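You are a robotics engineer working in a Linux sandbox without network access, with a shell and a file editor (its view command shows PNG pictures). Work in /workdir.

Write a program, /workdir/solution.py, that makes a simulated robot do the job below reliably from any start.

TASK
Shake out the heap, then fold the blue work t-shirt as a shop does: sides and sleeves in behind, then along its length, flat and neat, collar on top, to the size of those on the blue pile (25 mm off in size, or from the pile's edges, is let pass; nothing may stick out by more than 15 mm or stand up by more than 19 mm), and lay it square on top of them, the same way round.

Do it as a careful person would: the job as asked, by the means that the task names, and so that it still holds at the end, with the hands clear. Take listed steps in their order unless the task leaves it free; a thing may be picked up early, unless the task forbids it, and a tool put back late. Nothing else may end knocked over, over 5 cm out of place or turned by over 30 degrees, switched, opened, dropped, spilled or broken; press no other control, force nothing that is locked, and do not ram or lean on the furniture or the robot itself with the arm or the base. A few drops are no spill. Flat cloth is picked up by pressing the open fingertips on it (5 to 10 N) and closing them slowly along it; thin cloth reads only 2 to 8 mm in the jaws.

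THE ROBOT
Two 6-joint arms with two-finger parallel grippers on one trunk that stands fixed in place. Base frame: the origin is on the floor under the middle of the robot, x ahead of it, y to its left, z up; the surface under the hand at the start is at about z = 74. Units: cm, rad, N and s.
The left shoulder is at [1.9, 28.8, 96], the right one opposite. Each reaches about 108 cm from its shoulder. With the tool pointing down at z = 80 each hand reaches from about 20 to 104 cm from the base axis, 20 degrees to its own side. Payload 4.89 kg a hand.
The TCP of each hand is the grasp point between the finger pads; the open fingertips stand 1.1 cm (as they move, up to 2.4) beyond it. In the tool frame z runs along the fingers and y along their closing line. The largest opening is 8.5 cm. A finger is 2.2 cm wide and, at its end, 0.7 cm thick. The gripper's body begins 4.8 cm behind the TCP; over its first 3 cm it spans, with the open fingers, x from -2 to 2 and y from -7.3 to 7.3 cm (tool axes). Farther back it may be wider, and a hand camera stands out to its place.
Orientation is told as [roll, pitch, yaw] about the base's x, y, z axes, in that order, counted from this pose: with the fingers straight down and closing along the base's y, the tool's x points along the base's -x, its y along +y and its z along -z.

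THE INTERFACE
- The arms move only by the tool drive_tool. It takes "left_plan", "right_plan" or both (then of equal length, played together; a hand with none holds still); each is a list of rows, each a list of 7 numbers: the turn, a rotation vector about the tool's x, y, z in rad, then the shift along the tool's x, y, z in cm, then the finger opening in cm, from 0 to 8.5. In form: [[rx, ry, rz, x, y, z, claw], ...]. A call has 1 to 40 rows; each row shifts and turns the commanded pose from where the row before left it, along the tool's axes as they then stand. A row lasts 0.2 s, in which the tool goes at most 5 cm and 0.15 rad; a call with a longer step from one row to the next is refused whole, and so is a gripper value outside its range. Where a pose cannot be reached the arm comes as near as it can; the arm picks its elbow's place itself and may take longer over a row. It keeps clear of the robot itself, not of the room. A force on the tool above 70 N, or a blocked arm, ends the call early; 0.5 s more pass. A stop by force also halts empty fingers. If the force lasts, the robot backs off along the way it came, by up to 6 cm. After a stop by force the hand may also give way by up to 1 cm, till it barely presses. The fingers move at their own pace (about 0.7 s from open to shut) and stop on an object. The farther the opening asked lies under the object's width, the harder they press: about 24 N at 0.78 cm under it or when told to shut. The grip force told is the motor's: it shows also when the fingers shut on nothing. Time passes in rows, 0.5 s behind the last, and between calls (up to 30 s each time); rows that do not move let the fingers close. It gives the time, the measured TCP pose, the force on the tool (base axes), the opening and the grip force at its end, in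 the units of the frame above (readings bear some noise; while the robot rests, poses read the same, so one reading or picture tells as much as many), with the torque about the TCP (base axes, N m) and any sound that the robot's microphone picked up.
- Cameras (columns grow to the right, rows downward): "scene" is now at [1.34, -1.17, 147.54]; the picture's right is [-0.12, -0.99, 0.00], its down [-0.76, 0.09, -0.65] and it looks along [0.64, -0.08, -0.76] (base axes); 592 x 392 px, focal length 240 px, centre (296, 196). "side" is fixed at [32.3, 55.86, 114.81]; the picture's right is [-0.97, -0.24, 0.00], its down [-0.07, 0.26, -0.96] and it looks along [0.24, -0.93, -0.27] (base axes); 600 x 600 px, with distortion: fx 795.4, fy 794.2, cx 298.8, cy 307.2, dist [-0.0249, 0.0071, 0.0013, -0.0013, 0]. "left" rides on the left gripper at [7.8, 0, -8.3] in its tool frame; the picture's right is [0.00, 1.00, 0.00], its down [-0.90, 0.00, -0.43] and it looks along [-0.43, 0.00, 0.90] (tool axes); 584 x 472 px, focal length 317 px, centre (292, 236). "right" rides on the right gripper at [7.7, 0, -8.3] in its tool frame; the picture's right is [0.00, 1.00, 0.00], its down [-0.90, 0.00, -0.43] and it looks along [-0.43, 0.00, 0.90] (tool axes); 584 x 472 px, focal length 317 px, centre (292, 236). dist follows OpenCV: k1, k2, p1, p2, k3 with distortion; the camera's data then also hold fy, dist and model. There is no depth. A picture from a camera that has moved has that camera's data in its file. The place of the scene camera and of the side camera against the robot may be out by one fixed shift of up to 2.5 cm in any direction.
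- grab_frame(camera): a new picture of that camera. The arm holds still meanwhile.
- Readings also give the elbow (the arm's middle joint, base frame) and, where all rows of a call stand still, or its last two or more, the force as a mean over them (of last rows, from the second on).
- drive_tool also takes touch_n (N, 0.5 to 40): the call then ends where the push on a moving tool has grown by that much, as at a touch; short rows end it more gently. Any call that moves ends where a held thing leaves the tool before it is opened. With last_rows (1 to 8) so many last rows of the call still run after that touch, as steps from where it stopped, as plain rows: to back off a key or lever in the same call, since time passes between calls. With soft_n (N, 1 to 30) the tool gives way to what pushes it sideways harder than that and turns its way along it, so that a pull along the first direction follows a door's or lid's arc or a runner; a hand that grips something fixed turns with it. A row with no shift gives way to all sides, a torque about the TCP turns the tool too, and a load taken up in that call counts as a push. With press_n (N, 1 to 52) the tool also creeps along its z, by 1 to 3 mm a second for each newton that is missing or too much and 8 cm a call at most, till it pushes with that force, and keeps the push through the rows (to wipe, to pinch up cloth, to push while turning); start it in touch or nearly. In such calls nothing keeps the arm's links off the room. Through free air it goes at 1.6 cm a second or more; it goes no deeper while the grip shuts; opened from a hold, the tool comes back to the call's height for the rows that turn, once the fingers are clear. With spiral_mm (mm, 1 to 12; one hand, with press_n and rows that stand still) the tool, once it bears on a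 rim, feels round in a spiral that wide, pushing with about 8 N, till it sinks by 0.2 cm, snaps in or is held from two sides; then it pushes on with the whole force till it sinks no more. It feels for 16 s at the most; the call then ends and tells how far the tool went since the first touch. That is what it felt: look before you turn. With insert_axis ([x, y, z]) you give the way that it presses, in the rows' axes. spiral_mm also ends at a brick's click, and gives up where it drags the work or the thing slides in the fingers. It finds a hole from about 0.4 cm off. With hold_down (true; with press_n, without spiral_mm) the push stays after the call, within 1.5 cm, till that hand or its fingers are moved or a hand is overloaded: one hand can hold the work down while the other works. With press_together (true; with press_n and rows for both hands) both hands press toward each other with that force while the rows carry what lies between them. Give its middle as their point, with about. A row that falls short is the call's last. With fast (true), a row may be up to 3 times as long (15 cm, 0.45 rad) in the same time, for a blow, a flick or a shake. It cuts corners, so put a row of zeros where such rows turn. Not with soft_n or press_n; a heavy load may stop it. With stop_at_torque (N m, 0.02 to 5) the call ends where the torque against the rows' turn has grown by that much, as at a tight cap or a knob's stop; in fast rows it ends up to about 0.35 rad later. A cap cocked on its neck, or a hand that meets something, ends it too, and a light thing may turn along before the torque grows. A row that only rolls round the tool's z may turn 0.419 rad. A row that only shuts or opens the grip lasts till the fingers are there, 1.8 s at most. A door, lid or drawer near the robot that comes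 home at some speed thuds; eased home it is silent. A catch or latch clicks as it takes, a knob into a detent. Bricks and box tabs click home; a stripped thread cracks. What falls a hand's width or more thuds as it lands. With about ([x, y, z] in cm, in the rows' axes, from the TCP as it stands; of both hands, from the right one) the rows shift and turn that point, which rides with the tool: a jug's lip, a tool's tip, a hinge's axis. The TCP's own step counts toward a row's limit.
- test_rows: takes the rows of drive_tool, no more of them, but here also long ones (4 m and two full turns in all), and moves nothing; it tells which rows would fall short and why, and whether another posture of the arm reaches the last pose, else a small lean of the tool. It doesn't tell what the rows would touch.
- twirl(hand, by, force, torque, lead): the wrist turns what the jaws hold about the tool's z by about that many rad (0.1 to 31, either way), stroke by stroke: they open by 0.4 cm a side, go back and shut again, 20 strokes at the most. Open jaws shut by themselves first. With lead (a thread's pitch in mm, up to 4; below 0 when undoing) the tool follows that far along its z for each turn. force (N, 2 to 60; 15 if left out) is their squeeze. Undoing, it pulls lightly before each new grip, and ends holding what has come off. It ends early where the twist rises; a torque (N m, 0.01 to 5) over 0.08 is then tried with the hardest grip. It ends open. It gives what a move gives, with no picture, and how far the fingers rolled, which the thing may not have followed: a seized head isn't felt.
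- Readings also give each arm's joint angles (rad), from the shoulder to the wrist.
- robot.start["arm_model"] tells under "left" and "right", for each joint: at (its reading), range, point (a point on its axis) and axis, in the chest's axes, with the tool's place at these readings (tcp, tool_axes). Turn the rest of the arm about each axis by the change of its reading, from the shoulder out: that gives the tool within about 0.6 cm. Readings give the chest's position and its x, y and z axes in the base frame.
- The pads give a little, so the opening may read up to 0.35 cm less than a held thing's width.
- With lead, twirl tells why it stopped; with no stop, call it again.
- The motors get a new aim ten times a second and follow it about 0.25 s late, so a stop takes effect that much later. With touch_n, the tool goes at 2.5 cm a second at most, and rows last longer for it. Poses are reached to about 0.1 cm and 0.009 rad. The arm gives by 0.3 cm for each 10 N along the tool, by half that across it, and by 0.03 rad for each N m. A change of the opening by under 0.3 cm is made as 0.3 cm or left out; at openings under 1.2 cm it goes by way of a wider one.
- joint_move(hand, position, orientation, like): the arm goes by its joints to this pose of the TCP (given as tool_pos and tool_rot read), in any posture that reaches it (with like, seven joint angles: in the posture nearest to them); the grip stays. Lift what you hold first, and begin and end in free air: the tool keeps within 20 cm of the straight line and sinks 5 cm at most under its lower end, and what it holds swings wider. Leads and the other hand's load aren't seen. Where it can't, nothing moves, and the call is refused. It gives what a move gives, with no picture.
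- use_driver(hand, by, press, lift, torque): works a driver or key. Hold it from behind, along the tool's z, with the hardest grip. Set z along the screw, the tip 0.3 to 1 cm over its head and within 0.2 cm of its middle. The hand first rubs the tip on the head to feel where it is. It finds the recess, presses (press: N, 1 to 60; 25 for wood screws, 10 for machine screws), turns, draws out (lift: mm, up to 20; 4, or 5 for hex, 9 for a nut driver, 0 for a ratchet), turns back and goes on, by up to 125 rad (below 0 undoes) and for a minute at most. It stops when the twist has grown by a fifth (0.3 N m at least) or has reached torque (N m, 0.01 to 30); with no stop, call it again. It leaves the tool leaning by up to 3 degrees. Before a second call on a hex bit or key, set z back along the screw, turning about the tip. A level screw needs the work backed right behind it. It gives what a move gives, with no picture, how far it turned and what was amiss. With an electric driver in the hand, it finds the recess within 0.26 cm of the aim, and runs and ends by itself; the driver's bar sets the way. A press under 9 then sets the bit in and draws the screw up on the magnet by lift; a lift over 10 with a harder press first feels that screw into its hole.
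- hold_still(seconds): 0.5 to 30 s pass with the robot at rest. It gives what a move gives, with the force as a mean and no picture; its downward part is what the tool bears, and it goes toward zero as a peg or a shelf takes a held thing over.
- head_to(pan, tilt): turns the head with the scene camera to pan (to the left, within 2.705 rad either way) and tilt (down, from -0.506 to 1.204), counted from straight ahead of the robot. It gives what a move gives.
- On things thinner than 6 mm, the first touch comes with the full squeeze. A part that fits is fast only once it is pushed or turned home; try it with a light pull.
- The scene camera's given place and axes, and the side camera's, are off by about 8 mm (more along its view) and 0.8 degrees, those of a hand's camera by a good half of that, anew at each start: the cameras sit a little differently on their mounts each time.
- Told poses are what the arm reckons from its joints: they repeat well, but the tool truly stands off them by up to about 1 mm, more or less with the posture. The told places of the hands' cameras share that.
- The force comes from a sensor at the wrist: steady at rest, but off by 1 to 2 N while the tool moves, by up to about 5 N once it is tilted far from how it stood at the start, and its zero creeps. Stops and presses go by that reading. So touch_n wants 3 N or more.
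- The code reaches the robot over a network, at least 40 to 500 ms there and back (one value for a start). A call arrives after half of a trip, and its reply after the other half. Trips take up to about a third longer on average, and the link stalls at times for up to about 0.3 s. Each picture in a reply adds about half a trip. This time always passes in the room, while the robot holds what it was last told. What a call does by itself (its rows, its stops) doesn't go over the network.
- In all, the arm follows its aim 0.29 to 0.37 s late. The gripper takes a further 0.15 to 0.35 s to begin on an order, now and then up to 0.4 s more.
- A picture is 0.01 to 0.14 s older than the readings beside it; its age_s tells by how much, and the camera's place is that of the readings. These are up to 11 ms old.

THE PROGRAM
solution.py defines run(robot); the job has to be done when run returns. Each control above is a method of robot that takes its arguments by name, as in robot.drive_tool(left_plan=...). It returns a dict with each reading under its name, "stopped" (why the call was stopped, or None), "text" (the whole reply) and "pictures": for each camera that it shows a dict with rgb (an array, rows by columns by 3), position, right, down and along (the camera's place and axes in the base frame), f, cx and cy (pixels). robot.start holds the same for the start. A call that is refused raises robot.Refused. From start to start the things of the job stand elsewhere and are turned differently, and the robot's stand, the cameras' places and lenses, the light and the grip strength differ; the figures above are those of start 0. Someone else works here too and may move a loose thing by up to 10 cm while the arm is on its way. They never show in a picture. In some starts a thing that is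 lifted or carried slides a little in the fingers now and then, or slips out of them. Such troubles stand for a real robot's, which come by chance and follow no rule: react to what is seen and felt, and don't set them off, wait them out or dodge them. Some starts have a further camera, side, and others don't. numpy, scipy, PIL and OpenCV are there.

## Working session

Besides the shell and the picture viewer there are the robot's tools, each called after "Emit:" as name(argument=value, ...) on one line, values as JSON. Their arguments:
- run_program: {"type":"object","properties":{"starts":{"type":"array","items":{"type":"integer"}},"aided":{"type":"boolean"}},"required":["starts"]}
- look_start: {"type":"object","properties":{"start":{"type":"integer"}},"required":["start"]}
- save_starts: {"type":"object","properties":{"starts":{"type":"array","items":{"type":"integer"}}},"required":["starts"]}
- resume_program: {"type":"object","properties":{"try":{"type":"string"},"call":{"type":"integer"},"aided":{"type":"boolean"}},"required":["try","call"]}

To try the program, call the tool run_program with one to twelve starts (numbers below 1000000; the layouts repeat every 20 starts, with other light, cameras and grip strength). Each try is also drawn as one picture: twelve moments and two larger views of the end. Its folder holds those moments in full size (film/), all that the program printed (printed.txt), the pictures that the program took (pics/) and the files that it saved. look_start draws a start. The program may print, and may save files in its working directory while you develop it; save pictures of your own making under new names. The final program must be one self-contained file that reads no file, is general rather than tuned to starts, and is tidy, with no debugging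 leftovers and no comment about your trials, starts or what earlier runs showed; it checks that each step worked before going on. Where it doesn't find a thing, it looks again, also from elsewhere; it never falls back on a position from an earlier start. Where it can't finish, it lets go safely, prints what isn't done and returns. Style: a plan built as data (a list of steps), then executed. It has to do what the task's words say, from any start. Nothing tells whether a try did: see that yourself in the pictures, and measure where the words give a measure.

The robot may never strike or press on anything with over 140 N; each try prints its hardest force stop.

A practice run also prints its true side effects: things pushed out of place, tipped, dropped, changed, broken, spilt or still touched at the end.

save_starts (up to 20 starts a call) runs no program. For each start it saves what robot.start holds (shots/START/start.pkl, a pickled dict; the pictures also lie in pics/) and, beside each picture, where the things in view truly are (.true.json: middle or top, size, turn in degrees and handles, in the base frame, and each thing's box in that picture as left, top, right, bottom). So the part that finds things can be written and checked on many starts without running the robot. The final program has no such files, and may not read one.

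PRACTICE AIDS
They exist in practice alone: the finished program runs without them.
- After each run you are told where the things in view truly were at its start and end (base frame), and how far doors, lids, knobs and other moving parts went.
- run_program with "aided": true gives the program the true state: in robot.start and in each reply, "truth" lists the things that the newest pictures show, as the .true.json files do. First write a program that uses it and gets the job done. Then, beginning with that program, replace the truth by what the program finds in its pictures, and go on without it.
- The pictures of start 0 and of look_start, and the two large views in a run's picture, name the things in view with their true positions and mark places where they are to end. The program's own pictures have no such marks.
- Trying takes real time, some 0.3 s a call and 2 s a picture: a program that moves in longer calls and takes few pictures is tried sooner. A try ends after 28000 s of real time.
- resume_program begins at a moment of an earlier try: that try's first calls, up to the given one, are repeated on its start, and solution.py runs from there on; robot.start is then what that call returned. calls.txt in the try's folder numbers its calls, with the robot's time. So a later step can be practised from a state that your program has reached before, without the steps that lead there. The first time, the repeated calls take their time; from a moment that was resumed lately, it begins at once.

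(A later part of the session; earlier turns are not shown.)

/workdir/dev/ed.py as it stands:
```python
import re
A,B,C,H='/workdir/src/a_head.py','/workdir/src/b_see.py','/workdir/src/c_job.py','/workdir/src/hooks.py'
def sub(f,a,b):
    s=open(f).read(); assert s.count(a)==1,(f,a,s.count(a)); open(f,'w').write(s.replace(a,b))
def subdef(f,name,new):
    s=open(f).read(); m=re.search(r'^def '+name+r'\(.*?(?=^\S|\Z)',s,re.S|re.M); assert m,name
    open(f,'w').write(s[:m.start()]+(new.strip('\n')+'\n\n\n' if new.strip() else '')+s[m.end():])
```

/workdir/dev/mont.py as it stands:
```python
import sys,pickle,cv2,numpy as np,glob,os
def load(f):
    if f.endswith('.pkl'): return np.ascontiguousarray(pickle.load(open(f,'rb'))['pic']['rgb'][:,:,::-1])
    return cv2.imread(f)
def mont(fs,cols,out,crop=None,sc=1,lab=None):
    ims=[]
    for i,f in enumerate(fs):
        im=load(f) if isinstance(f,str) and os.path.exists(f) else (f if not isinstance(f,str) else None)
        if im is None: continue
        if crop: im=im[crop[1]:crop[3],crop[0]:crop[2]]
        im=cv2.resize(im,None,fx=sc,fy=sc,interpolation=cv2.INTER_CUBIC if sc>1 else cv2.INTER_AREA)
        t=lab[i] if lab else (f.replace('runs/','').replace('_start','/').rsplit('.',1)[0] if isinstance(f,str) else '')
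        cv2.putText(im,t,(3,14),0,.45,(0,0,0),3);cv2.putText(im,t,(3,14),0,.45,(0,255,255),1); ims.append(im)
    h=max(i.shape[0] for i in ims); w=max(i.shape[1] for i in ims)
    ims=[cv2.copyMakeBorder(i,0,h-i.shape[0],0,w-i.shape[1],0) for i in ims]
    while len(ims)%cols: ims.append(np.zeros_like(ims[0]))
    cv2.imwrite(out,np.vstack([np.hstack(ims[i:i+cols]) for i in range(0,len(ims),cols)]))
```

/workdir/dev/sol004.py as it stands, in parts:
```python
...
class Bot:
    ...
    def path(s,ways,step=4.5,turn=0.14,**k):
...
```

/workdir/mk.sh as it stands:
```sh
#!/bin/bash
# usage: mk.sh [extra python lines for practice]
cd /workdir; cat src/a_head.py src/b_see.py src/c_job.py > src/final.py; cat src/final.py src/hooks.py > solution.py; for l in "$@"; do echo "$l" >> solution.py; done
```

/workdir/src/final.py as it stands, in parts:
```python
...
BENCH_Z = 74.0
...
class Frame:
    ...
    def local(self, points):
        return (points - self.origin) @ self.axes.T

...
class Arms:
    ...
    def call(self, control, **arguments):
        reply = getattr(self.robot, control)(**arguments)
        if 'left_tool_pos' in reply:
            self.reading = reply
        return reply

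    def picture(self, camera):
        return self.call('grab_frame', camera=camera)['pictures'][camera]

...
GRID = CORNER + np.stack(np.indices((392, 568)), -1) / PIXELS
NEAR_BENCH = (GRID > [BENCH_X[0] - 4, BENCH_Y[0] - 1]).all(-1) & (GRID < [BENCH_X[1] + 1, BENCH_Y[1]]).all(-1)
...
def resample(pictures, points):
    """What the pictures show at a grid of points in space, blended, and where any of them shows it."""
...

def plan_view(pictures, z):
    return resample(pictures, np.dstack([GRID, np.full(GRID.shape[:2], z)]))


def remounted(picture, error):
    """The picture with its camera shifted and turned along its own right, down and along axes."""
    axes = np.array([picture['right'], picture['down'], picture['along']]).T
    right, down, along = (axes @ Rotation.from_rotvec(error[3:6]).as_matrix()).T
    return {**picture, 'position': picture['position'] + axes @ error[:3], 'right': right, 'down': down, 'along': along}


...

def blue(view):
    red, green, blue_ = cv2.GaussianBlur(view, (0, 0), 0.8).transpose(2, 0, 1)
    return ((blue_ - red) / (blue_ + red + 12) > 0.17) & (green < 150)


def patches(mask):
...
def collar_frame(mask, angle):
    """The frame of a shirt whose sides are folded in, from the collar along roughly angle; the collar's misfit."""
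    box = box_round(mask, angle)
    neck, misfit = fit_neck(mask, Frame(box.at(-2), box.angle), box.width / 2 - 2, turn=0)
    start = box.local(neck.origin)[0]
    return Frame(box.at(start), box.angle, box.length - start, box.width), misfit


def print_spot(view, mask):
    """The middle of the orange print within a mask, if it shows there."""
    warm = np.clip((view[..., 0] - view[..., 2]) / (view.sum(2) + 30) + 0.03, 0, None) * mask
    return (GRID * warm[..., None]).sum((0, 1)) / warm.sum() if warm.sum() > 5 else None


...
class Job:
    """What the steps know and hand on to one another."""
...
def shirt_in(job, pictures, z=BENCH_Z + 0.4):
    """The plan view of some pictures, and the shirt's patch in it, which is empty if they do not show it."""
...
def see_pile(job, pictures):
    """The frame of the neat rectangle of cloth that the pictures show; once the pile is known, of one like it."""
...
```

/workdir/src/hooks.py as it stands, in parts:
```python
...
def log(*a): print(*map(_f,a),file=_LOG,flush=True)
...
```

View /workdir/tmp/a.png

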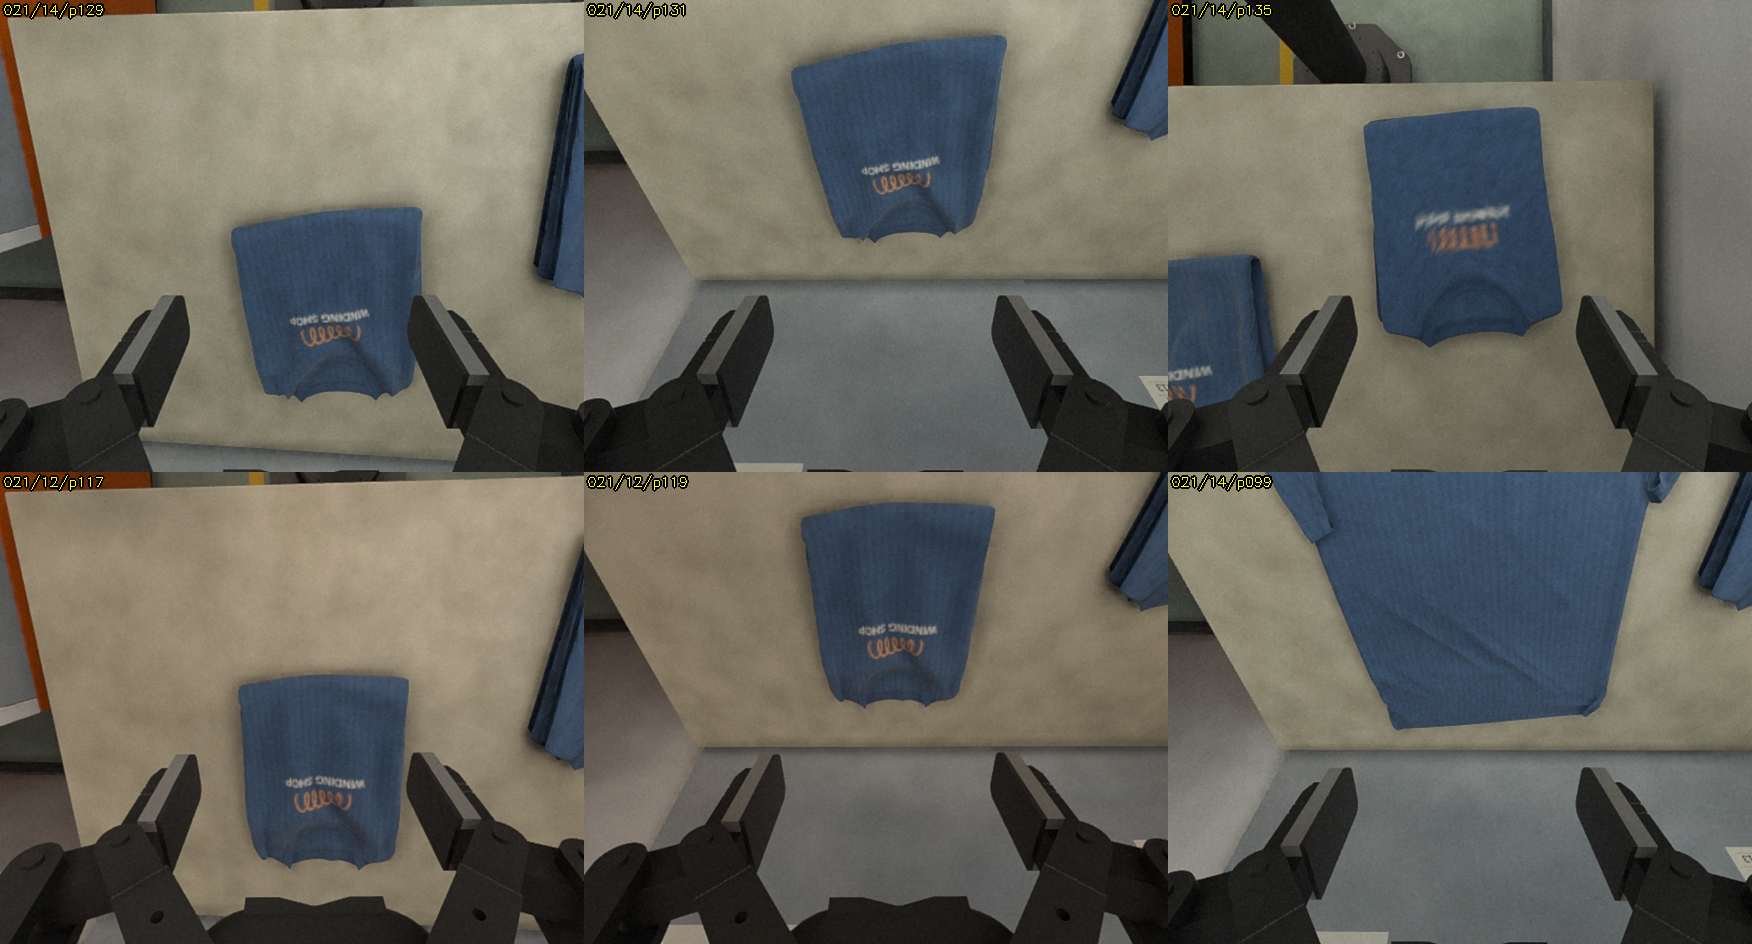

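```bash
cd /workdir && python - <<'E'
import sys; sys.path.insert(0,'dev')
from ed import *
sub(A,"""        return self.call('grab_frame', camera=camera)['pictures'][camera]""","""        return balanced(self.call('grab_frame', camera=camera)['pictures'][camera])""")
sub(B,'''def remounted(''','''def blueness(colours):
    return (colours[..., 2] - colours[..., 0]) / (colours[..., 2] + colours[..., 0] + 12)


def balanced(picture):
    """The picture with its colour cast taken out, so that the bench is grey."""
    view, valid = plan_view([picture], BENCH_Z, every=4)
    colours = view[valid & NEAR_BENCH[::4, ::4] & (np.abs(blueness(view) + 0.05) < 0.17)]
    if len(colours) < 50:
        return dict(picture)
    grey = np.median(colours[colours[:, 1] > 0.85 * np.percentile(colours[:, 1], 90)], 0)
    return {**picture, 'rgb': (picture['rgb'] * grey[1] / grey).astype('f')}


def remounted(''')
subdef(B,'plan_view','''
def plan_view(pictures, z, every=1):
    grid = GRID[::every, ::every]
    return resample(pictures, np.dstack([grid, np.full(grid.shape[:2], z)]))
''')
subdef(B,'blue','''
def blue(view):
    view = cv2.GaussianBlur(view, (0, 0), 0.8)
    return (blueness(view) > 0.19) & (view[..., 1] < 150)
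''')
E
./mk.sh; cat > tmp/c3.py <<'E'
import sys,glob,pickle,re; sys.path.insert(0,'/workdir/src'); sys.path.insert(0,'/workdir/dev')
import final as S; from final import *
from mont import mont
np.set_printoptions(legacy='1.25',precision=2,suppress=True,linewidth=220)
def pic(r,n):
    d=pickle.load(open(f'/workdir/runs/{r}/p{n:03d}.pkl','rb')); p=balanced(d['pic'])
    if d['mount'] is not None: p=remounted(p,d['mount']); p['last_row']=p['cy']+.12*p['f']
    return p
if __name__=='__main__':
  ims=[]
  for k in (12,13,14,15,16,17,18,19,0,2,6,9):
    r=f'021_start{k}'; L=open(f'/workdir/runs/{r}/log.txt').read(); job=Job(None); job.pile_z=float(re.findall(r'  pile F.*\) (\S+)',L)[1])
    job.pile=P=see_pile(job,[pic(r,26),pic(r,28)]); s=f'{k} pile {P.length:.1f} {P.width:.1f}'
    for f in sorted(glob.glob(f'/workdir/runs/{r}/v*_fold_length.pkl'))[:1]:
        n=int(f.split('/')[-1][1:4]); view,cloth=shirt_in(job,[pic(r,n-2),pic(r,n)],75.5); F,m=collar_frame(cloth,np.pi); sp=print_spot(view,ndimage.binary_erosion(cloth,iterations=8))
        s+=f' packet {F.length:.1f} {F.width:.1f} {m:.2f} {F.local(sp)}'
    v,ok=plan_view([pic(r,32)],74); w=ok&(GRID[...,0]>111)&(abs(GRID[...,1])<30); print(s,'wall',np.percentile(blueness(v[w]),[50,99]))
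    for f in sorted(glob.glob(f'/workdir/runs/{r}/h*.jpg'))[-1:]:
        n=int(f[-7:-4]); p=pic(r,n); im=p['rgb'].astype('u1')[:,:,::-1].copy(); b=blue(p['rgb']); im[b&~ndimage.binary_erosion(b)]=(0,255,255); ims.append(im)
  mont(ims,3,'/workdir/tmp/a.png')
E
python tmp/c3.py
```

```text
12 pile 35.8 27.4 packet 37.2 27.3 0.30 [14.75  0.22] wall [-0.    0.02]
13 pile 35.9 27.6 packet 35.7 29.3 0.48 [14.63  0.13] wall [0.01 0.04]
14 pile 35.8 27.6 packet 36.4 30.3 0.32 [14.43  0.9 ] wall [-0.    0.01]
15 pile 35.8 27.6 packet 36.5 30.0 0.44 [15.76  0.34] wall [-0.01  0.  ]
16 pile 35.8 27.6 wall [-0.  0.]
17 pile 36.0 27.6 wall [0.   0.02]
18 pile 36.0 27.7 wall [0.   0.01]Traceback (most recent call last):
  File "/workdir/tmp/c3.py", line 17, in <module>
    v,ok=plan_view([pic(r,32)],74); w=ok&(GRID[...,0]>111)&(abs(GRID[...,1])<30); print(s,'wall',np.percentile(blueness(v[w]),[50,99]))
                                                                                                 ~~~~~~~~~~~~~^^^^^^^^^^^^^^^^^^^^^^^^
    return _quantile_unchecked(
        a, q, axis, out, overwrite_input, method, keepdims, weights)
    return _ureduce(a,
                    func=_quantile_ureduce_func,
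    ...<5 lines>...
                    overwrite_input=overwrite_input,
                    method=method)
    r = func(a, **kwargs)
    result = _quantile(arr,
                       quantiles=q,
    ...<2 lines>...
                       out=out,
                       weights=wgt)
    slices_having_nans = np.isnan(arr[-1, ...])
                                  ~~~^^^^^^^^^
IndexError: index -1 is out of bounds for axis 0 with size 0
```

View /workdir/tmp/a.png

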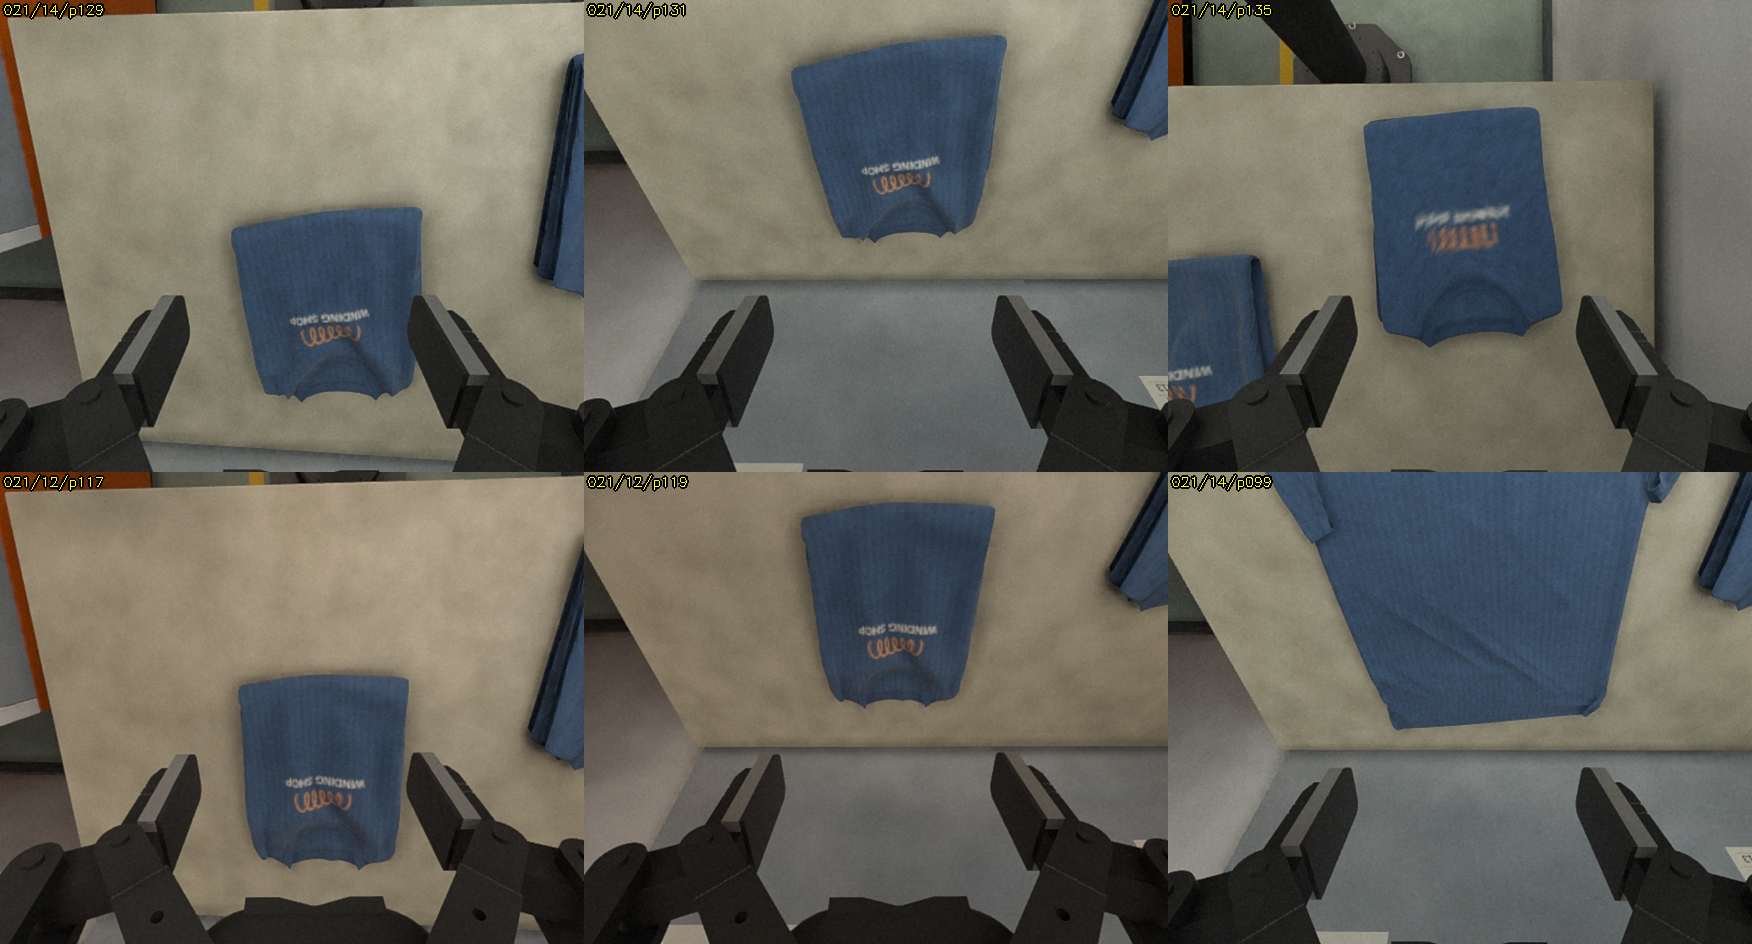

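```bash
cd /workdir && sed -i "s/^    v,ok=plan_view(\[pic(r,32)\].*/    print(s)/" tmp/c3.py && python tmp/c3.py
```

```text
12 pile 35.8 27.4 packet 37.2 27.3 0.30 [14.75  0.22]
13 pile 35.9 27.6 packet 35.7 29.3 0.48 [14.63  0.13]
14 pile 35.8 27.6 packet 36.4 30.3 0.32 [14.43  0.9 ]
15 pile 35.8 27.6 packet 36.5 30.0 0.44 [15.76  0.34]
16 pile 35.8 27.6
17 pile 36.0 27.6
18 pile 36.0 27.7
19 pile 35.9 27.5
0 pile 35.9 27.5 packet 36.6 28.3 0.35 [14.98  0.85]
2 pile 35.8 27.6 packet 36.1 31.1 0.31 [16.05  0.31]
6 pile 35.4 26.4
9 pile 36.0 27.6
```

View /workdir/tmp/a.png

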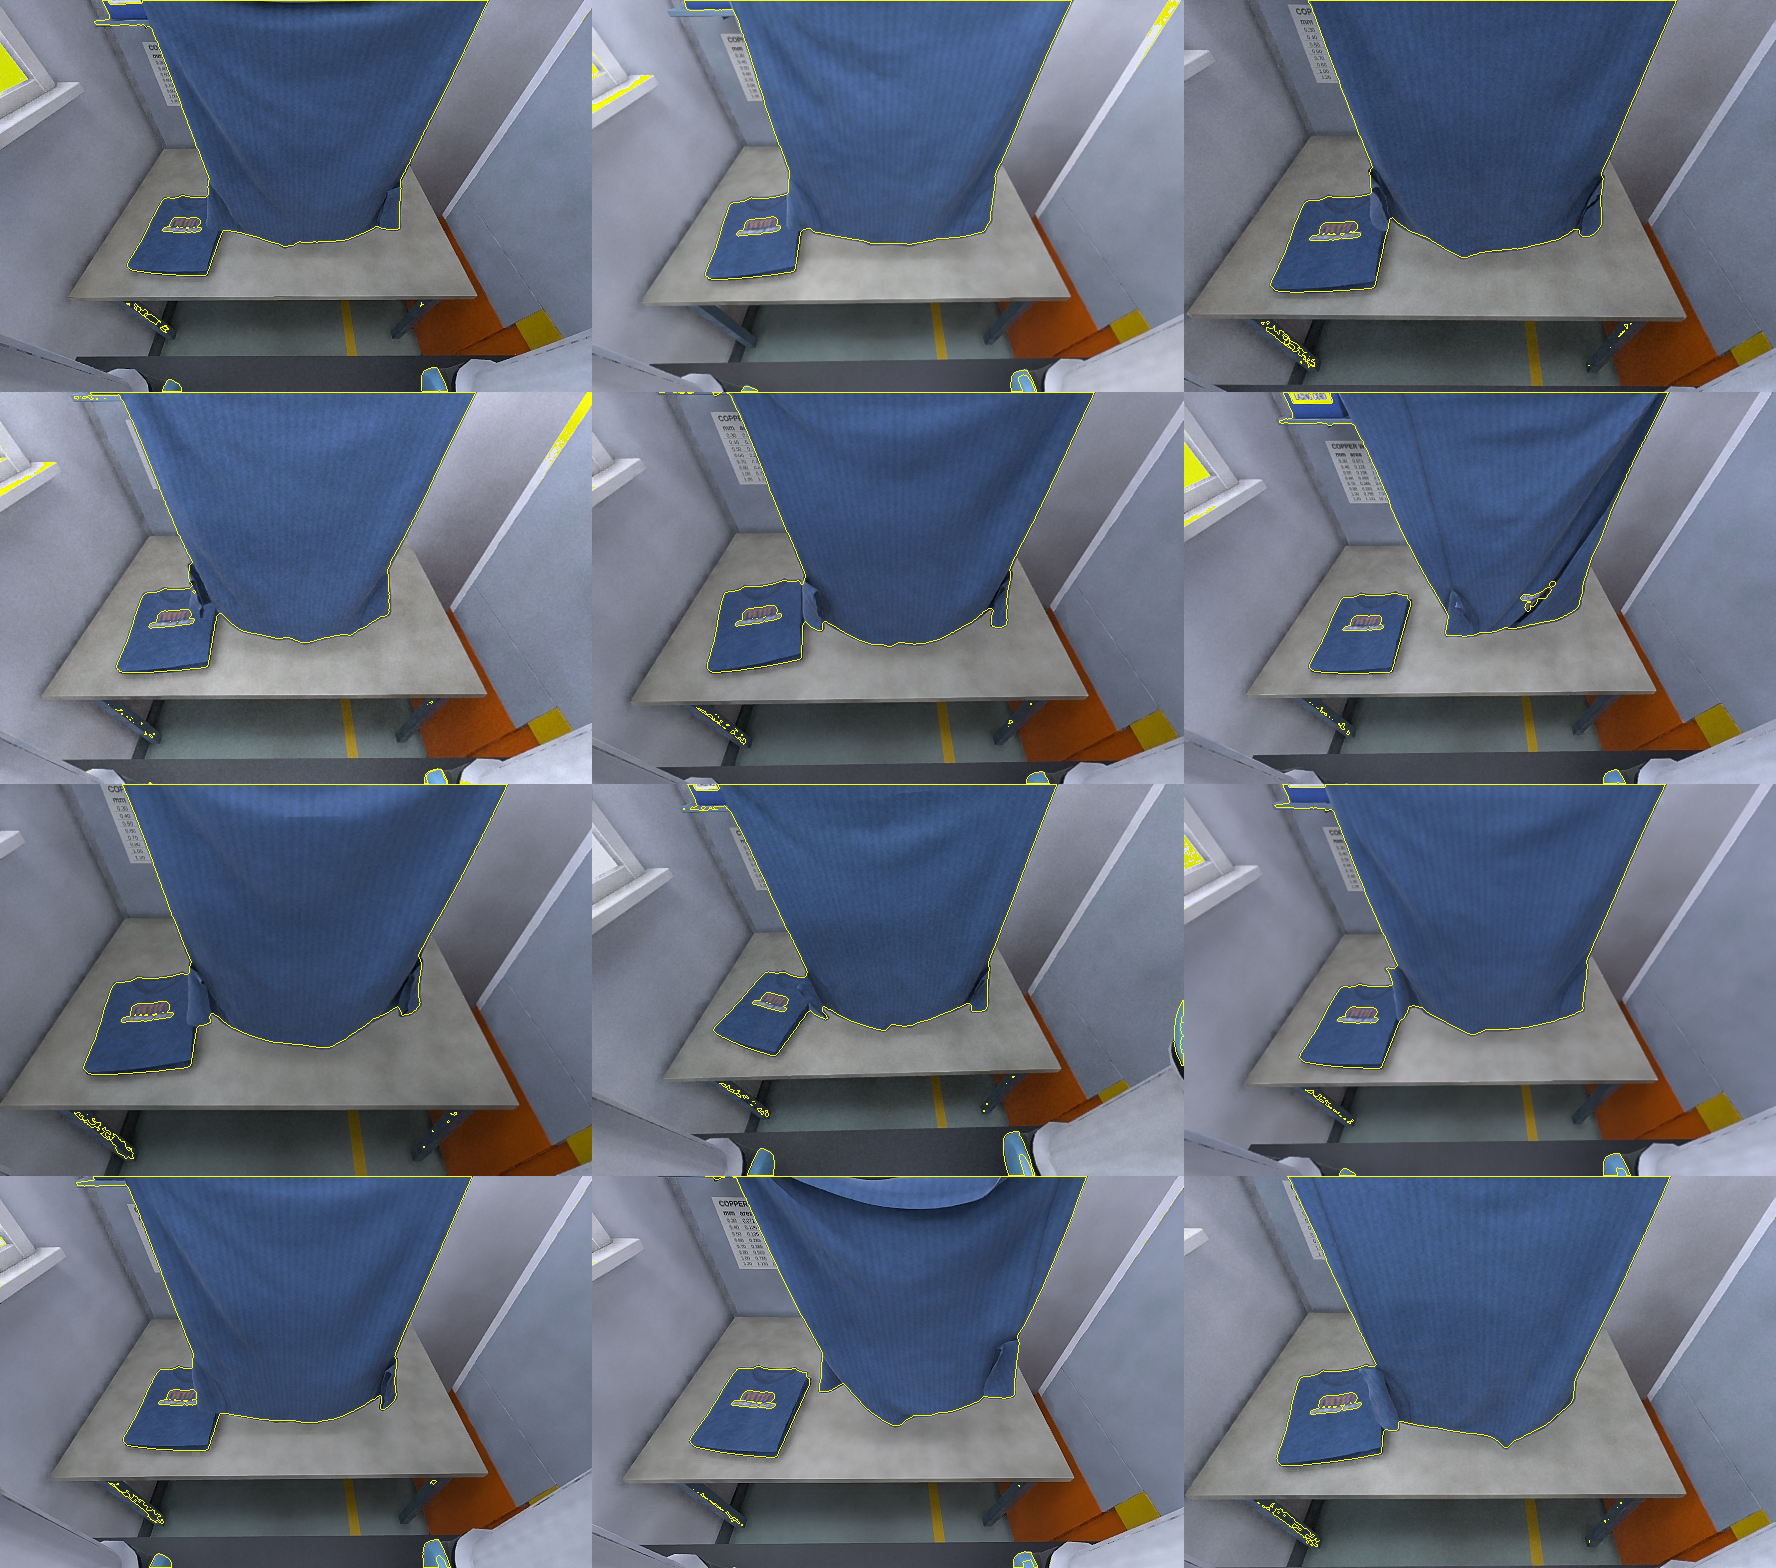

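```bash
cd /workdir && grep -E "pile|mount|STEP|hang|SETBACK|CHECK" runs/021_start6/log.txt | cut -c1-220; grep -h mount runs/021*/log.txt; grep -E "hang|STEP|pinch|pairs|SETBACK|CHECK" runs/021_start17/log.txt | cut -c1-220; python - <<'E'
import sys; sys.path.insert(0,'dev')
from v import *
mont([f'runs/021_start6/p{n:03d}.pkl' for n in (10,12,14,16,18,20,22,24,26)],3,'tmp/a.png')
E
```

```text
STEP find_pile None
  true pile [([58.5,43.1,76.9],-95.0),([58.9,41.7,74.9],-98.0)]
  true pile [([58.5,43.1,76.9],-95.0)]
  pile F(77.3,41.3,175.5deg,36.2x26.7) 77.0
#7 t=10.9 dt=4.0 n=10 r=7 |[59.3,42.9,80.2] w=0.0 F=[0,-1,1] |[38.0,-38.0,132.0] w=4.04 F=[0,0,0] stopped in row 9 (left hand): the force on the tool changed by as much as was asked; the c
  mount [-9.6,-3.3,-3.6,-10.6,12.4,18.1]
  pile F(76.9,41.5,175.5deg,35.4x26.2) 77.83
STEP shake_out None
  hangs 69.25
  hangs 82.0
#55 t=96.1 dt=6.3 n=15 r=104 |[45.5,37.4,149.7] w=0.36 F=[0,-4,-1] |[45.7,-40.3,149.8] w=0.24 F=[0,2,-1] stopped in row 15 (left hand): the force on the tool changed by as much as was asked; the 
  hangs 47.75
  hang 47.75 False 76.44 print False
STEP take_hem None
#67 t=132.8 dt=3.9 n=9 r=42 |[45.4,37.2,149.5] w=0.16 F=[0,-3,-1] |[45.8,-40.2,149.7] w=0.36 F=[-1,2,-1] stopped in row 8 (left hand): the force on the tool changed by as much as was asked; the c
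  hangs 53.0
  hang 53.0 False 76.08 print False
#79 t=168.6 dt=2.4 n=22 r=31 |[45.9,20.9,149.5] w=0.48 F=[-1,-3,-1] |[45.6,-25.0,149.6] w=0.24 F=[0,3,-1] stopped in row 5 (left hand): the force on the tool changed by as much as was asked; the c
  hangs 69.75
  hang 69.75 True 45.31 print True
STEP turn_round None
#91 t=203.1 dt=2.9 n=23 r=37 |[45.6,21.7,149.5] w=0.29 F=[0,-3,0] |[45.6,-25.5,149.6] w=0.29 F=[0,2,-1] stopped in row 6 (right hand): the force on the tool changed by as much as was asked; the 
  hangs 68.25
  hang 68.25 True 46.59 print False
STEP lay_face_down None
CHECK FAILED lay_face_down the shirt does not lie flat
  pile F(76.9,41.4,175.0deg,35.4x26.2) 77.83
recheck failed turn_round the shirt does not hang open from its hem
STEP take_hem F(41.9,-5.1,-1.0deg,61.2x0.0)
SETBACK take_hem the shirt has slipped from a hand
  pile F(76.9,41.4,175.0deg,35.4x26.3) 77.83
  mount [-1.1,5.6,1.3,-5.9,-3.0,0.9]
  mount [-5.7,3.9,-13.7,-2.7,4.5,6.1]
  mount [3.0,5.7,3.5,-1.4,5.2,-1.1]
  mount [-0.6,0.3,-6.1,-1.3,-10.0,0.1]
  mount [5.2,3.9,3.4,-0.3,8.3,-7.0]
  mount [5.9,2.5,-0.4,-0.9,7.8,8.6]
  mount [0.7,4.0,-5.5,-1.9,-0.3,6.5]
  mount [0.7,3.5,-3.4,-1.0,4.0,2.6]
  mount [0.6,-3.1,-3.6,-4.9,7.4,-3.7]
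  mount [2.5,5.9,-1.5,-2.8,4.1,3.9]
  mount [-9.6,-3.3,-3.6,-10.6,12.4,18.1]
  mount [2.2,3.8,4.2,0.6,-4.1,0.1]
STEP find_pile None
#7 t=11.3 dt=4.4 n=10 r=9 |[57.2,42.7,80.1] w=0.0 F=[-1,0,3] |[38.0,-38.1,132.0] w=4.0 F=[0,0,0] stopped in row 9 (left hand): the force on the tool changed by as much as was asked; the c
STEP shake_out None
  pinch (right) (([65.9,4.2],-0.49))
  hangs 33.0
  pinch (left) (([44.0,4.0],0.37))
  hangs 77.0
  pinch (right) (([53.2,2.8],-0.26))
#55 t=105.2 dt=7.7 n=23 r=106 |[45.6,33.2,149.8] w=0.32 F=[0,-2,0] |[45.7,-36.2,149.7] w=0.2 F=[0,2,-1] stopped in row 18 (right hand): the force on the tool changed by as much as was asked; the
  hangs 37.75
  hang 37.75 False 68.35 print True
  pairs ((2.31,[[91.2,-41.2],[60.8,-13.0]]),(1.09,[[93.8,24.5],[60.8,-13.0]]),(0.91,[[91.2,-41.2],[70.2,13.0]]))
STEP take_hem None
  pinch (left,right) (([62.1,-12.8],-2.32),([91.4,-40.0],0.82))
#67 t=140.3 dt=2.4 n=23 r=24 |[45.5,18.9,149.7] w=0.41 F=[0,-2,0] |[45.4,-22.9,149.5] w=0.41 F=[1,3,-2] stopped in row 4 (right hand): the force on the tool changed by as much as was asked; the 
  hangs 71.0
  hang 71.0 True 41.32 print False
STEP turn_round None
STEP lay_face_down None
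CHECK FAILED lay_face_down the shirt does not lie flat
recheck failed turn_round the shirt does not hang open from its hem
  pairs ((3.09,[[102.0,-26.5],[99.8,17.5]]),(1.61,[[46.0,-27.0],[44.8,11.0]]),(0.98,[[46.0,-27.0],[99.8,17.5]]))
STEP take_hem F(37.7,-4.5,-0.2deg,62.6x0.0)
  pinch (left,right) (([98.5,16.8],0.06),([101.1,-25.4],0.06))
#89 t=187.7 dt=1.9 n=22 r=28 |[45.4,18.8,149.4] w=0.28 F=[0,-2,-1] |[45.9,-23.2,149.6] w=0.41 F=[1,3,-2] stopped in row 3 (left hand): the force on the tool changed by as much as was asked; the c
  hangs 71.25
  hang 71.25 True 41.56 print True
STEP turn_round F(37.7,-4.5,-0.2deg,62.6x0.0)
  pinch (left,right) (([87.2,-1.9],-1.61),([44.9,-0.1],1.53))
#101 t=223.2 dt=2.4 n=22 r=26 |[45.6,20.4,149.7] w=0.36 F=[1,-1,-1] |[45.7,-24.3,149.6] w=0.52 F=[1,1,-1] stopped in row 4 (right hand): the force on the tool changed by as much as was asked; the 
  hangs 65.75
  hang 65.75 True 44.26 print False
STEP lay_face_down F(37.7,-4.5,-0.2deg,62.6x0.0)
CHECK FAILED lay_face_down the shirt does not lie flat
  pairs ((2.46,[[105.2,-26.0],[104.8,16.5]]),(1.41,[[52.0,-28.8],[48.5,11.2]]),(1.12,[[52.0,-28.8],[104.8,16.5]]))
STEP take_hem F(42.9,-13.5,8.2deg,61.9x0.0)
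  pinch (left,right) (([104.0,15.4],0.0),([104.1,-25.2],0.0))
#123 t=270.0 dt=2.1 n=23 r=20 |[45.5,19.0,149.4] w=0.15 F=[0,-2,-1] |[45.9,-22.5,149.6] w=0.36 F=[1,3,-1] stopped in row 4 (right hand): the force on the tool changed by as much as was asked; the 
  hangs 67.0
  hang 67.0 False 40.99 print True
```

View /workdir/tmp/a.png

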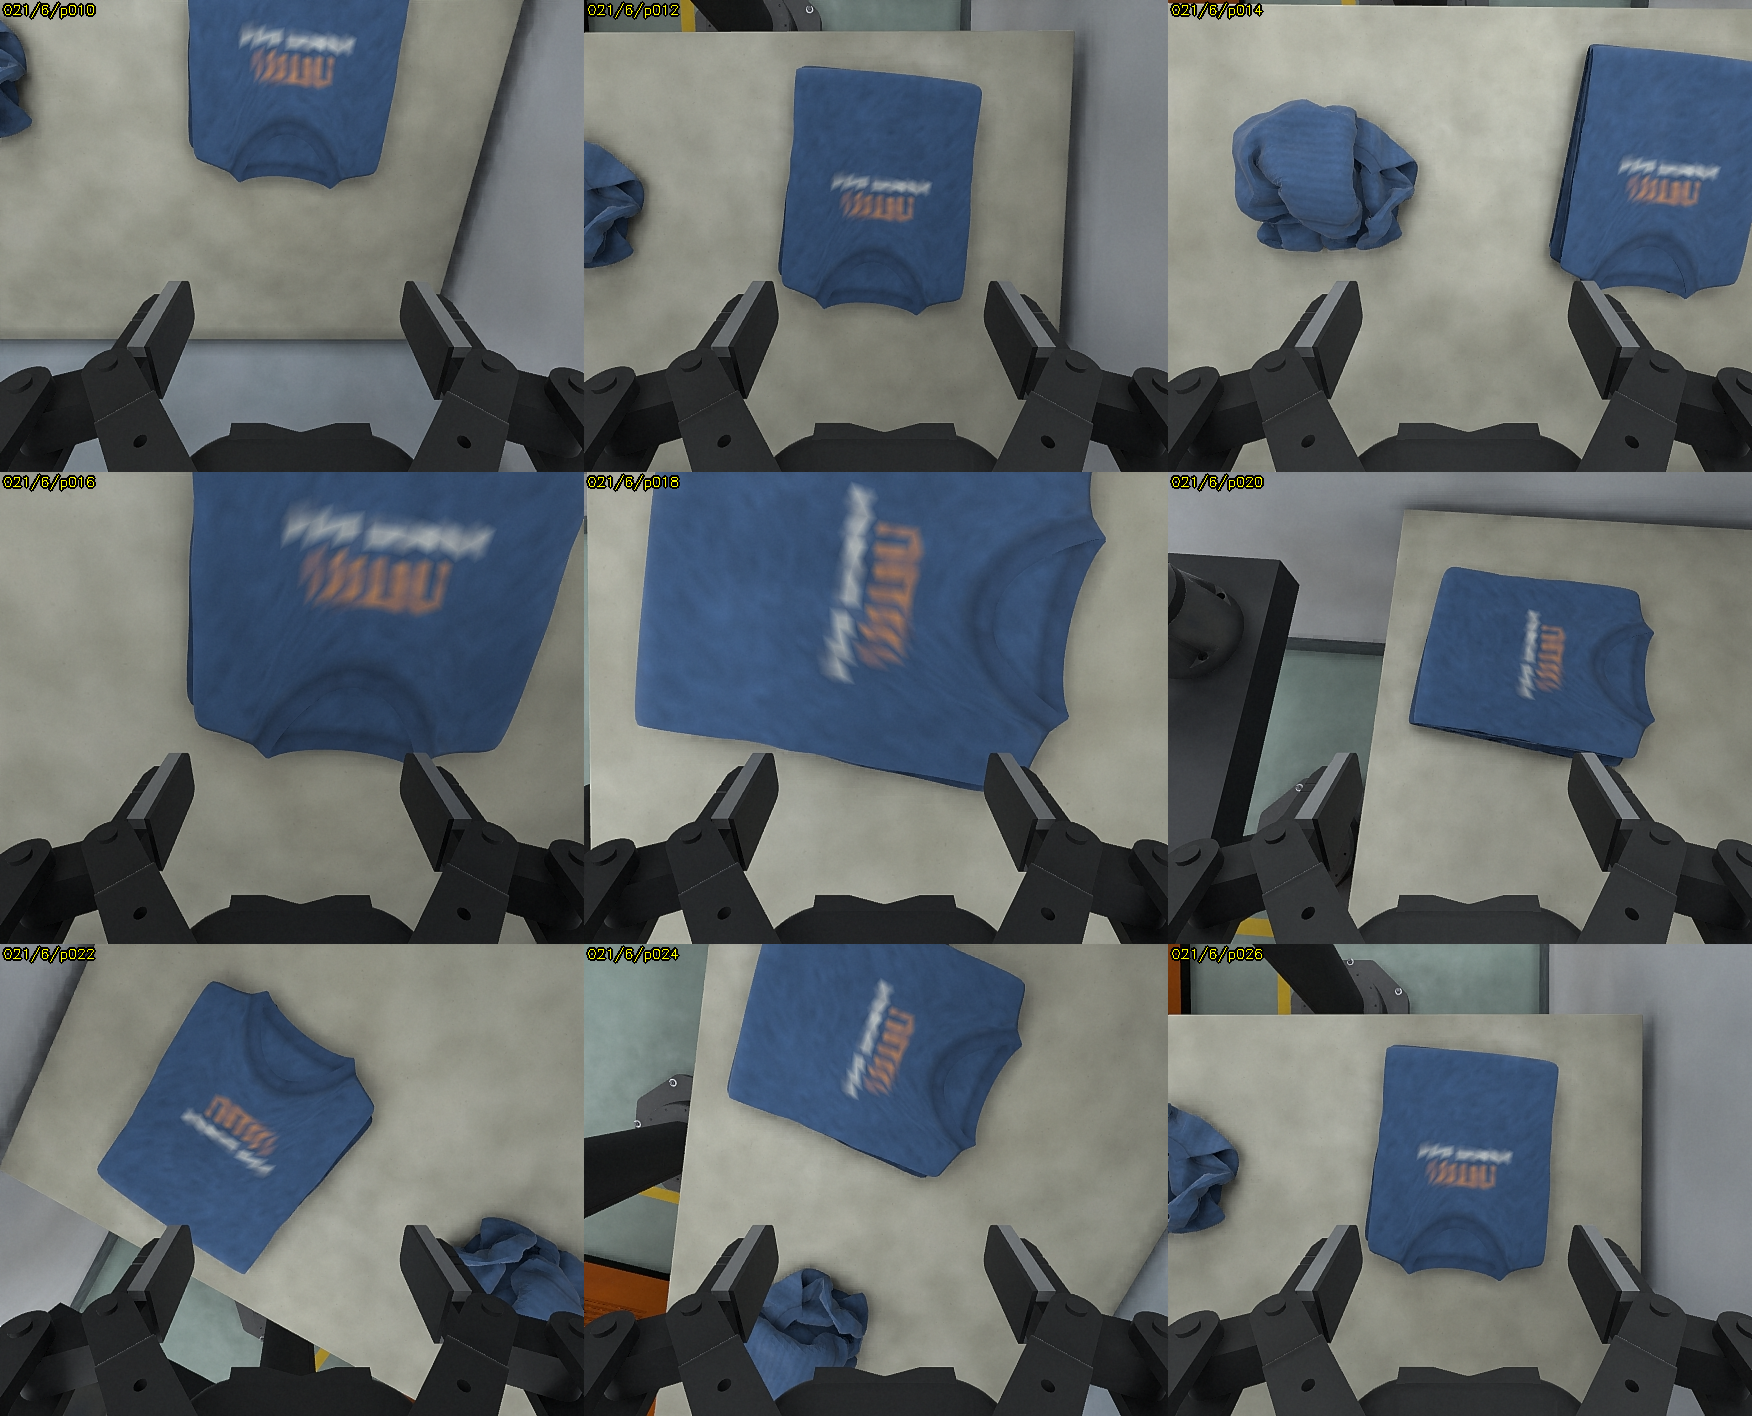

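```bash
cd /workdir && python - <<'E'
import json,glob,pickle
for k in range(20):
    f=glob.glob(f'shots/{k}/**/*scene*.true.json',recursive=True)[0]; d=json.load(open(f))
    d=d if isinstance(d,list) else d.get('things',d)
    print(k,[(t.get('size'),t.get('yaw')) for t in d if t['name'].startswith('folded')])
d=pickle.load(open('runs/021_start6/p026.pkl','rb')); print(d['truth']); print({k:v for k,v in d['pic'].items() if k!='rgb'})
d=pickle.load(open('runs/021_start13/p147.pkl','rb')); print(d['truth']); print({k:v for k,v in d['pic'].items() if k!='rgb'})
E
for k in 12 13 14 15 16 17 18 19 0 2 6 9; do python -c "
import pickle;p=pickle.load(open('/workdir/runs/021_start$k/p026.pkl','rb'))['pic'];print($k,p['f'],p['cx'],p['cy'],[k for k in p])"; done
```

```text
0 [([28.6, 37.2, 2.0], -93.0), ([28.6, 37.2, 2.0], -95.0)]
1 [([28.6, 37.2, 2.0], -81.0), ([28.6, 37.2, 2.0], -84.0)]
2 [([28.6, 37.2, 2.0], -91.0), ([28.6, 37.2, 2.0], -94.0)]
3 [([28.6, 37.2, 2.0], -108.0), ([28.6, 37.2, 2.0], -111.0)]
4 []
5 [([28.6, 37.2, 2.0], -83.0), ([28.6, 37.2, 2.0], -86.0)]
6 [([28.6, 37.2, 2.0], -95.0), ([28.6, 37.2, 2.0], -98.0)]
7 [([28.6, 37.2, 2.0], -85.0), ([28.6, 37.2, 2.0], -88.0)]
8 [([28.6, 37.2, 2.0], -85.0), ([28.6, 37.2, 2.0], -87.0)]
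9 [([28.6, 37.2, 2.0], -79.0), ([28.6, 37.2, 2.0], -82.0)]
10 [([28.6, 37.2, 2.0], -76.0), ([28.6, 37.2, 2.0], -79.0)]
11 [([28.6, 37.2, 2.0], -95.0), ([28.6, 37.2, 2.0], -98.0)]
12 [([28.6, 37.2, 2.0], -92.0), ([28.6, 37.2, 2.0], -94.0)]
13 [([28.6, 37.2, 2.0], -82.0)]
14 [([28.6, 37.2, 2.0], -84.0), ([28.6, 37.2, 2.0], -87.0)]
15 [([28.6, 37.2, 2.0], -83.0), ([28.6, 37.2, 2.0], -86.0)]
16 [([28.6, 37.2, 2.0], -78.0), ([28.6, 37.2, 2.0], -80.0)]
17 [([28.6, 37.2, 2.0], -88.0), ([28.6, 37.2, 2.0], -91.0)]
18 [([28.6, 37.2, 2.0], -82.0)]
19 [([28.6, 37.2, 2.0], -108.0), ([28.6, 37.2, 2.0], -111.0)]
[{'name': 'blue work t-shirt', 'centre': [59.4, -6.6, 78.6], 'corners': [[67.4, 2.9, 74.5], [54.8, 5.1, 75.1], [50.7, -15.2, 80.8], [68.9, -16.8, 75.5]], 'top_z': 88.1, 'own_corners': [[69.2, -10.9, 74.2], [66.0, -9.0, 74.1], [69.0, -2.7, 77.0], [69.0, -4.0, 74.4]], 'lies_open': 0.12, 'neck': [53.6, -4.5, 81.9]}, {'name': 'folded work t-shirt', 'centre': [58.5, 43.1, 76.9], 'size': [28.6, 37.2, 2.0], 'yaw': -95.0, 'tilt': 0, 'foot_top_z': [76.0, 77.9]}, {'name': 'folded work t-shirt', 'centre': [58.9, 41.7, 74.9], 'size': [28.6, 37.2, 2.0], 'yaw': -98.0, 'tilt': 0, 'foot_top_z': [73.6, 76.2]}]
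{'position': array([ 59.31,  42.77, 124.52]), 'right': array([ 0.0034,  1.    , -0.0046]), 'down': array([ 0.9998, -0.0033,  0.0227]), 'along': array([ 0.0227, -0.0047, -0.9998]), 'f': 317.2, 'cx': 292.0, 'cy': 236.0, 'age_s': 0.05}
[{'name': 'blue work t-shirt', 'centre': [57.0, 44.4, 79.3], 'corners': [[76.9, 34.7, 80.4], [71.1, 60.5, 78.8], [39.6, 55.9, 79.3], [45.1, 26.9, 79.1]], 'top_z': 82.6, 'own_corners': [[67.6, 52.3, 79.1], [70.4, 42.4, 78.7], [59.2, 38.8, 79.7], [56.6, 48.9, 79.0]], 'lies_open': 0.29, 'neck': [75.2, 46.8, 78.1]}, {'name': 'folded work t-shirt', 'centre': [58.1, 44.8, 76.9], 'size': [28.6, 37.2, 2.0], 'yaw': -82.0, 'tilt': 0, 'foot_top_z': [76.0, 77.9]}, {'name': 'folded work t-shirt', 'centre': [58.5, 44.9, 74.9], 'size': [28.6, 37.2, 2.0], 'yaw': -84.0, 'tilt': 0, 'foot_top_z': [73.6, 76.2]}]
{'position': array([ 58.26,  44.49, 125.96]), 'right': array([7.0e-04, 1.0e+00, 2.2e-03]), 'down': array([ 9.998e-01, -7.000e-04,  1.950e-02]), 'along': array([ 0.0195,  0.0021, -0.9998]), 'f': 317.2, 'cx': 292.0, 'cy': 236.0, 'age_s': 0.126}
12 317.2 292.0 236.0 ['position', 'right', 'down', 'along', 'f', 'cx', 'cy', 'age_s', 'rgb']
13 317.2 292.0 236.0 ['position', 'right', 'down', 'along', 'f', 'cx', 'cy', 'age_s', 'rgb']
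14 317.2 292.0 236.0 ['position', 'right', 'down', 'along', 'f', 'cx', 'cy', 'age_s', 'rgb']
15 317.2 292.0 236.0 ['position', 'right', 'down', 'along', 'f', 'cx', 'cy', 'age_s', 'rgb']
16 317.2 292.0 236.0 ['position', 'right', 'down', 'along', 'f', 'cx', 'cy', 'age_s', 'rgb']
17 317.2 292.0 236.0 ['position', 'right', 'down', 'along', 'f', 'cx', 'cy', 'age_s', 'rgb']
18 317.2 292.0 236.0 ['position', 'right', 'down', 'along', 'f', 'cx', 'cy', 'age_s', 'rgb']
19 317.2 292.0 236.0 ['position', 'right', 'down', 'along', 'f', 'cx', 'cy', 'age_s', 'rgb']
0 317.2 292.0 236.0 ['position', 'right', 'down', 'along', 'f', 'cx', 'cy', 'age_s', 'rgb']
2 317.2 292.0 236.0 ['position', 'right', 'down', 'along', 'f', 'cx', 'cy', 'age_s', 'rgb']
6 317.2 292.0 236.0 ['position', 'right', 'down', 'along', 'f', 'cx', 'cy', 'age_s', 'rgb']
9 317.2 292.0 236.0 ['position', 'right', 'down', 'along', 'f', 'cx', 'cy', 'age_s', 'rgb']
```

```bash
cd /workdir && cat > tmp/c4.py <<'E'
import sys; sys.path.insert(0,'/workdir/tmp')
from c3 import *
ims=[]
for k in (6,13,0,12):
    r=f'021_start{k}'; job=Job(None); job.pile_z=77.8
    for ns in ((26,),(28,),(12,)):
        ps=[pic(r,n) for n in ns]; v,ok=plan_view(ps,77.2); P=see_pile(job,[pic(r,26),pic(r,28)])
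        A,C=np.meshgrid(np.arange(-4,42,.1),np.arange(-20,20,.1),indexing='ij'); v,ok=resample(ps,np.dstack([P.origin+np.dstack([A,C])@P.axes,A*0+77.2]))
        im=v[:,:,::-1].astype('u1').copy(); cv2.rectangle(im,(57,40),(343,412),(0,255,0),1); ims.append(im)
mont(ims,6,'/workdir/tmp/a.png',sc=.8)
E
python tmp/c4.py
```

```text
(no output)
```

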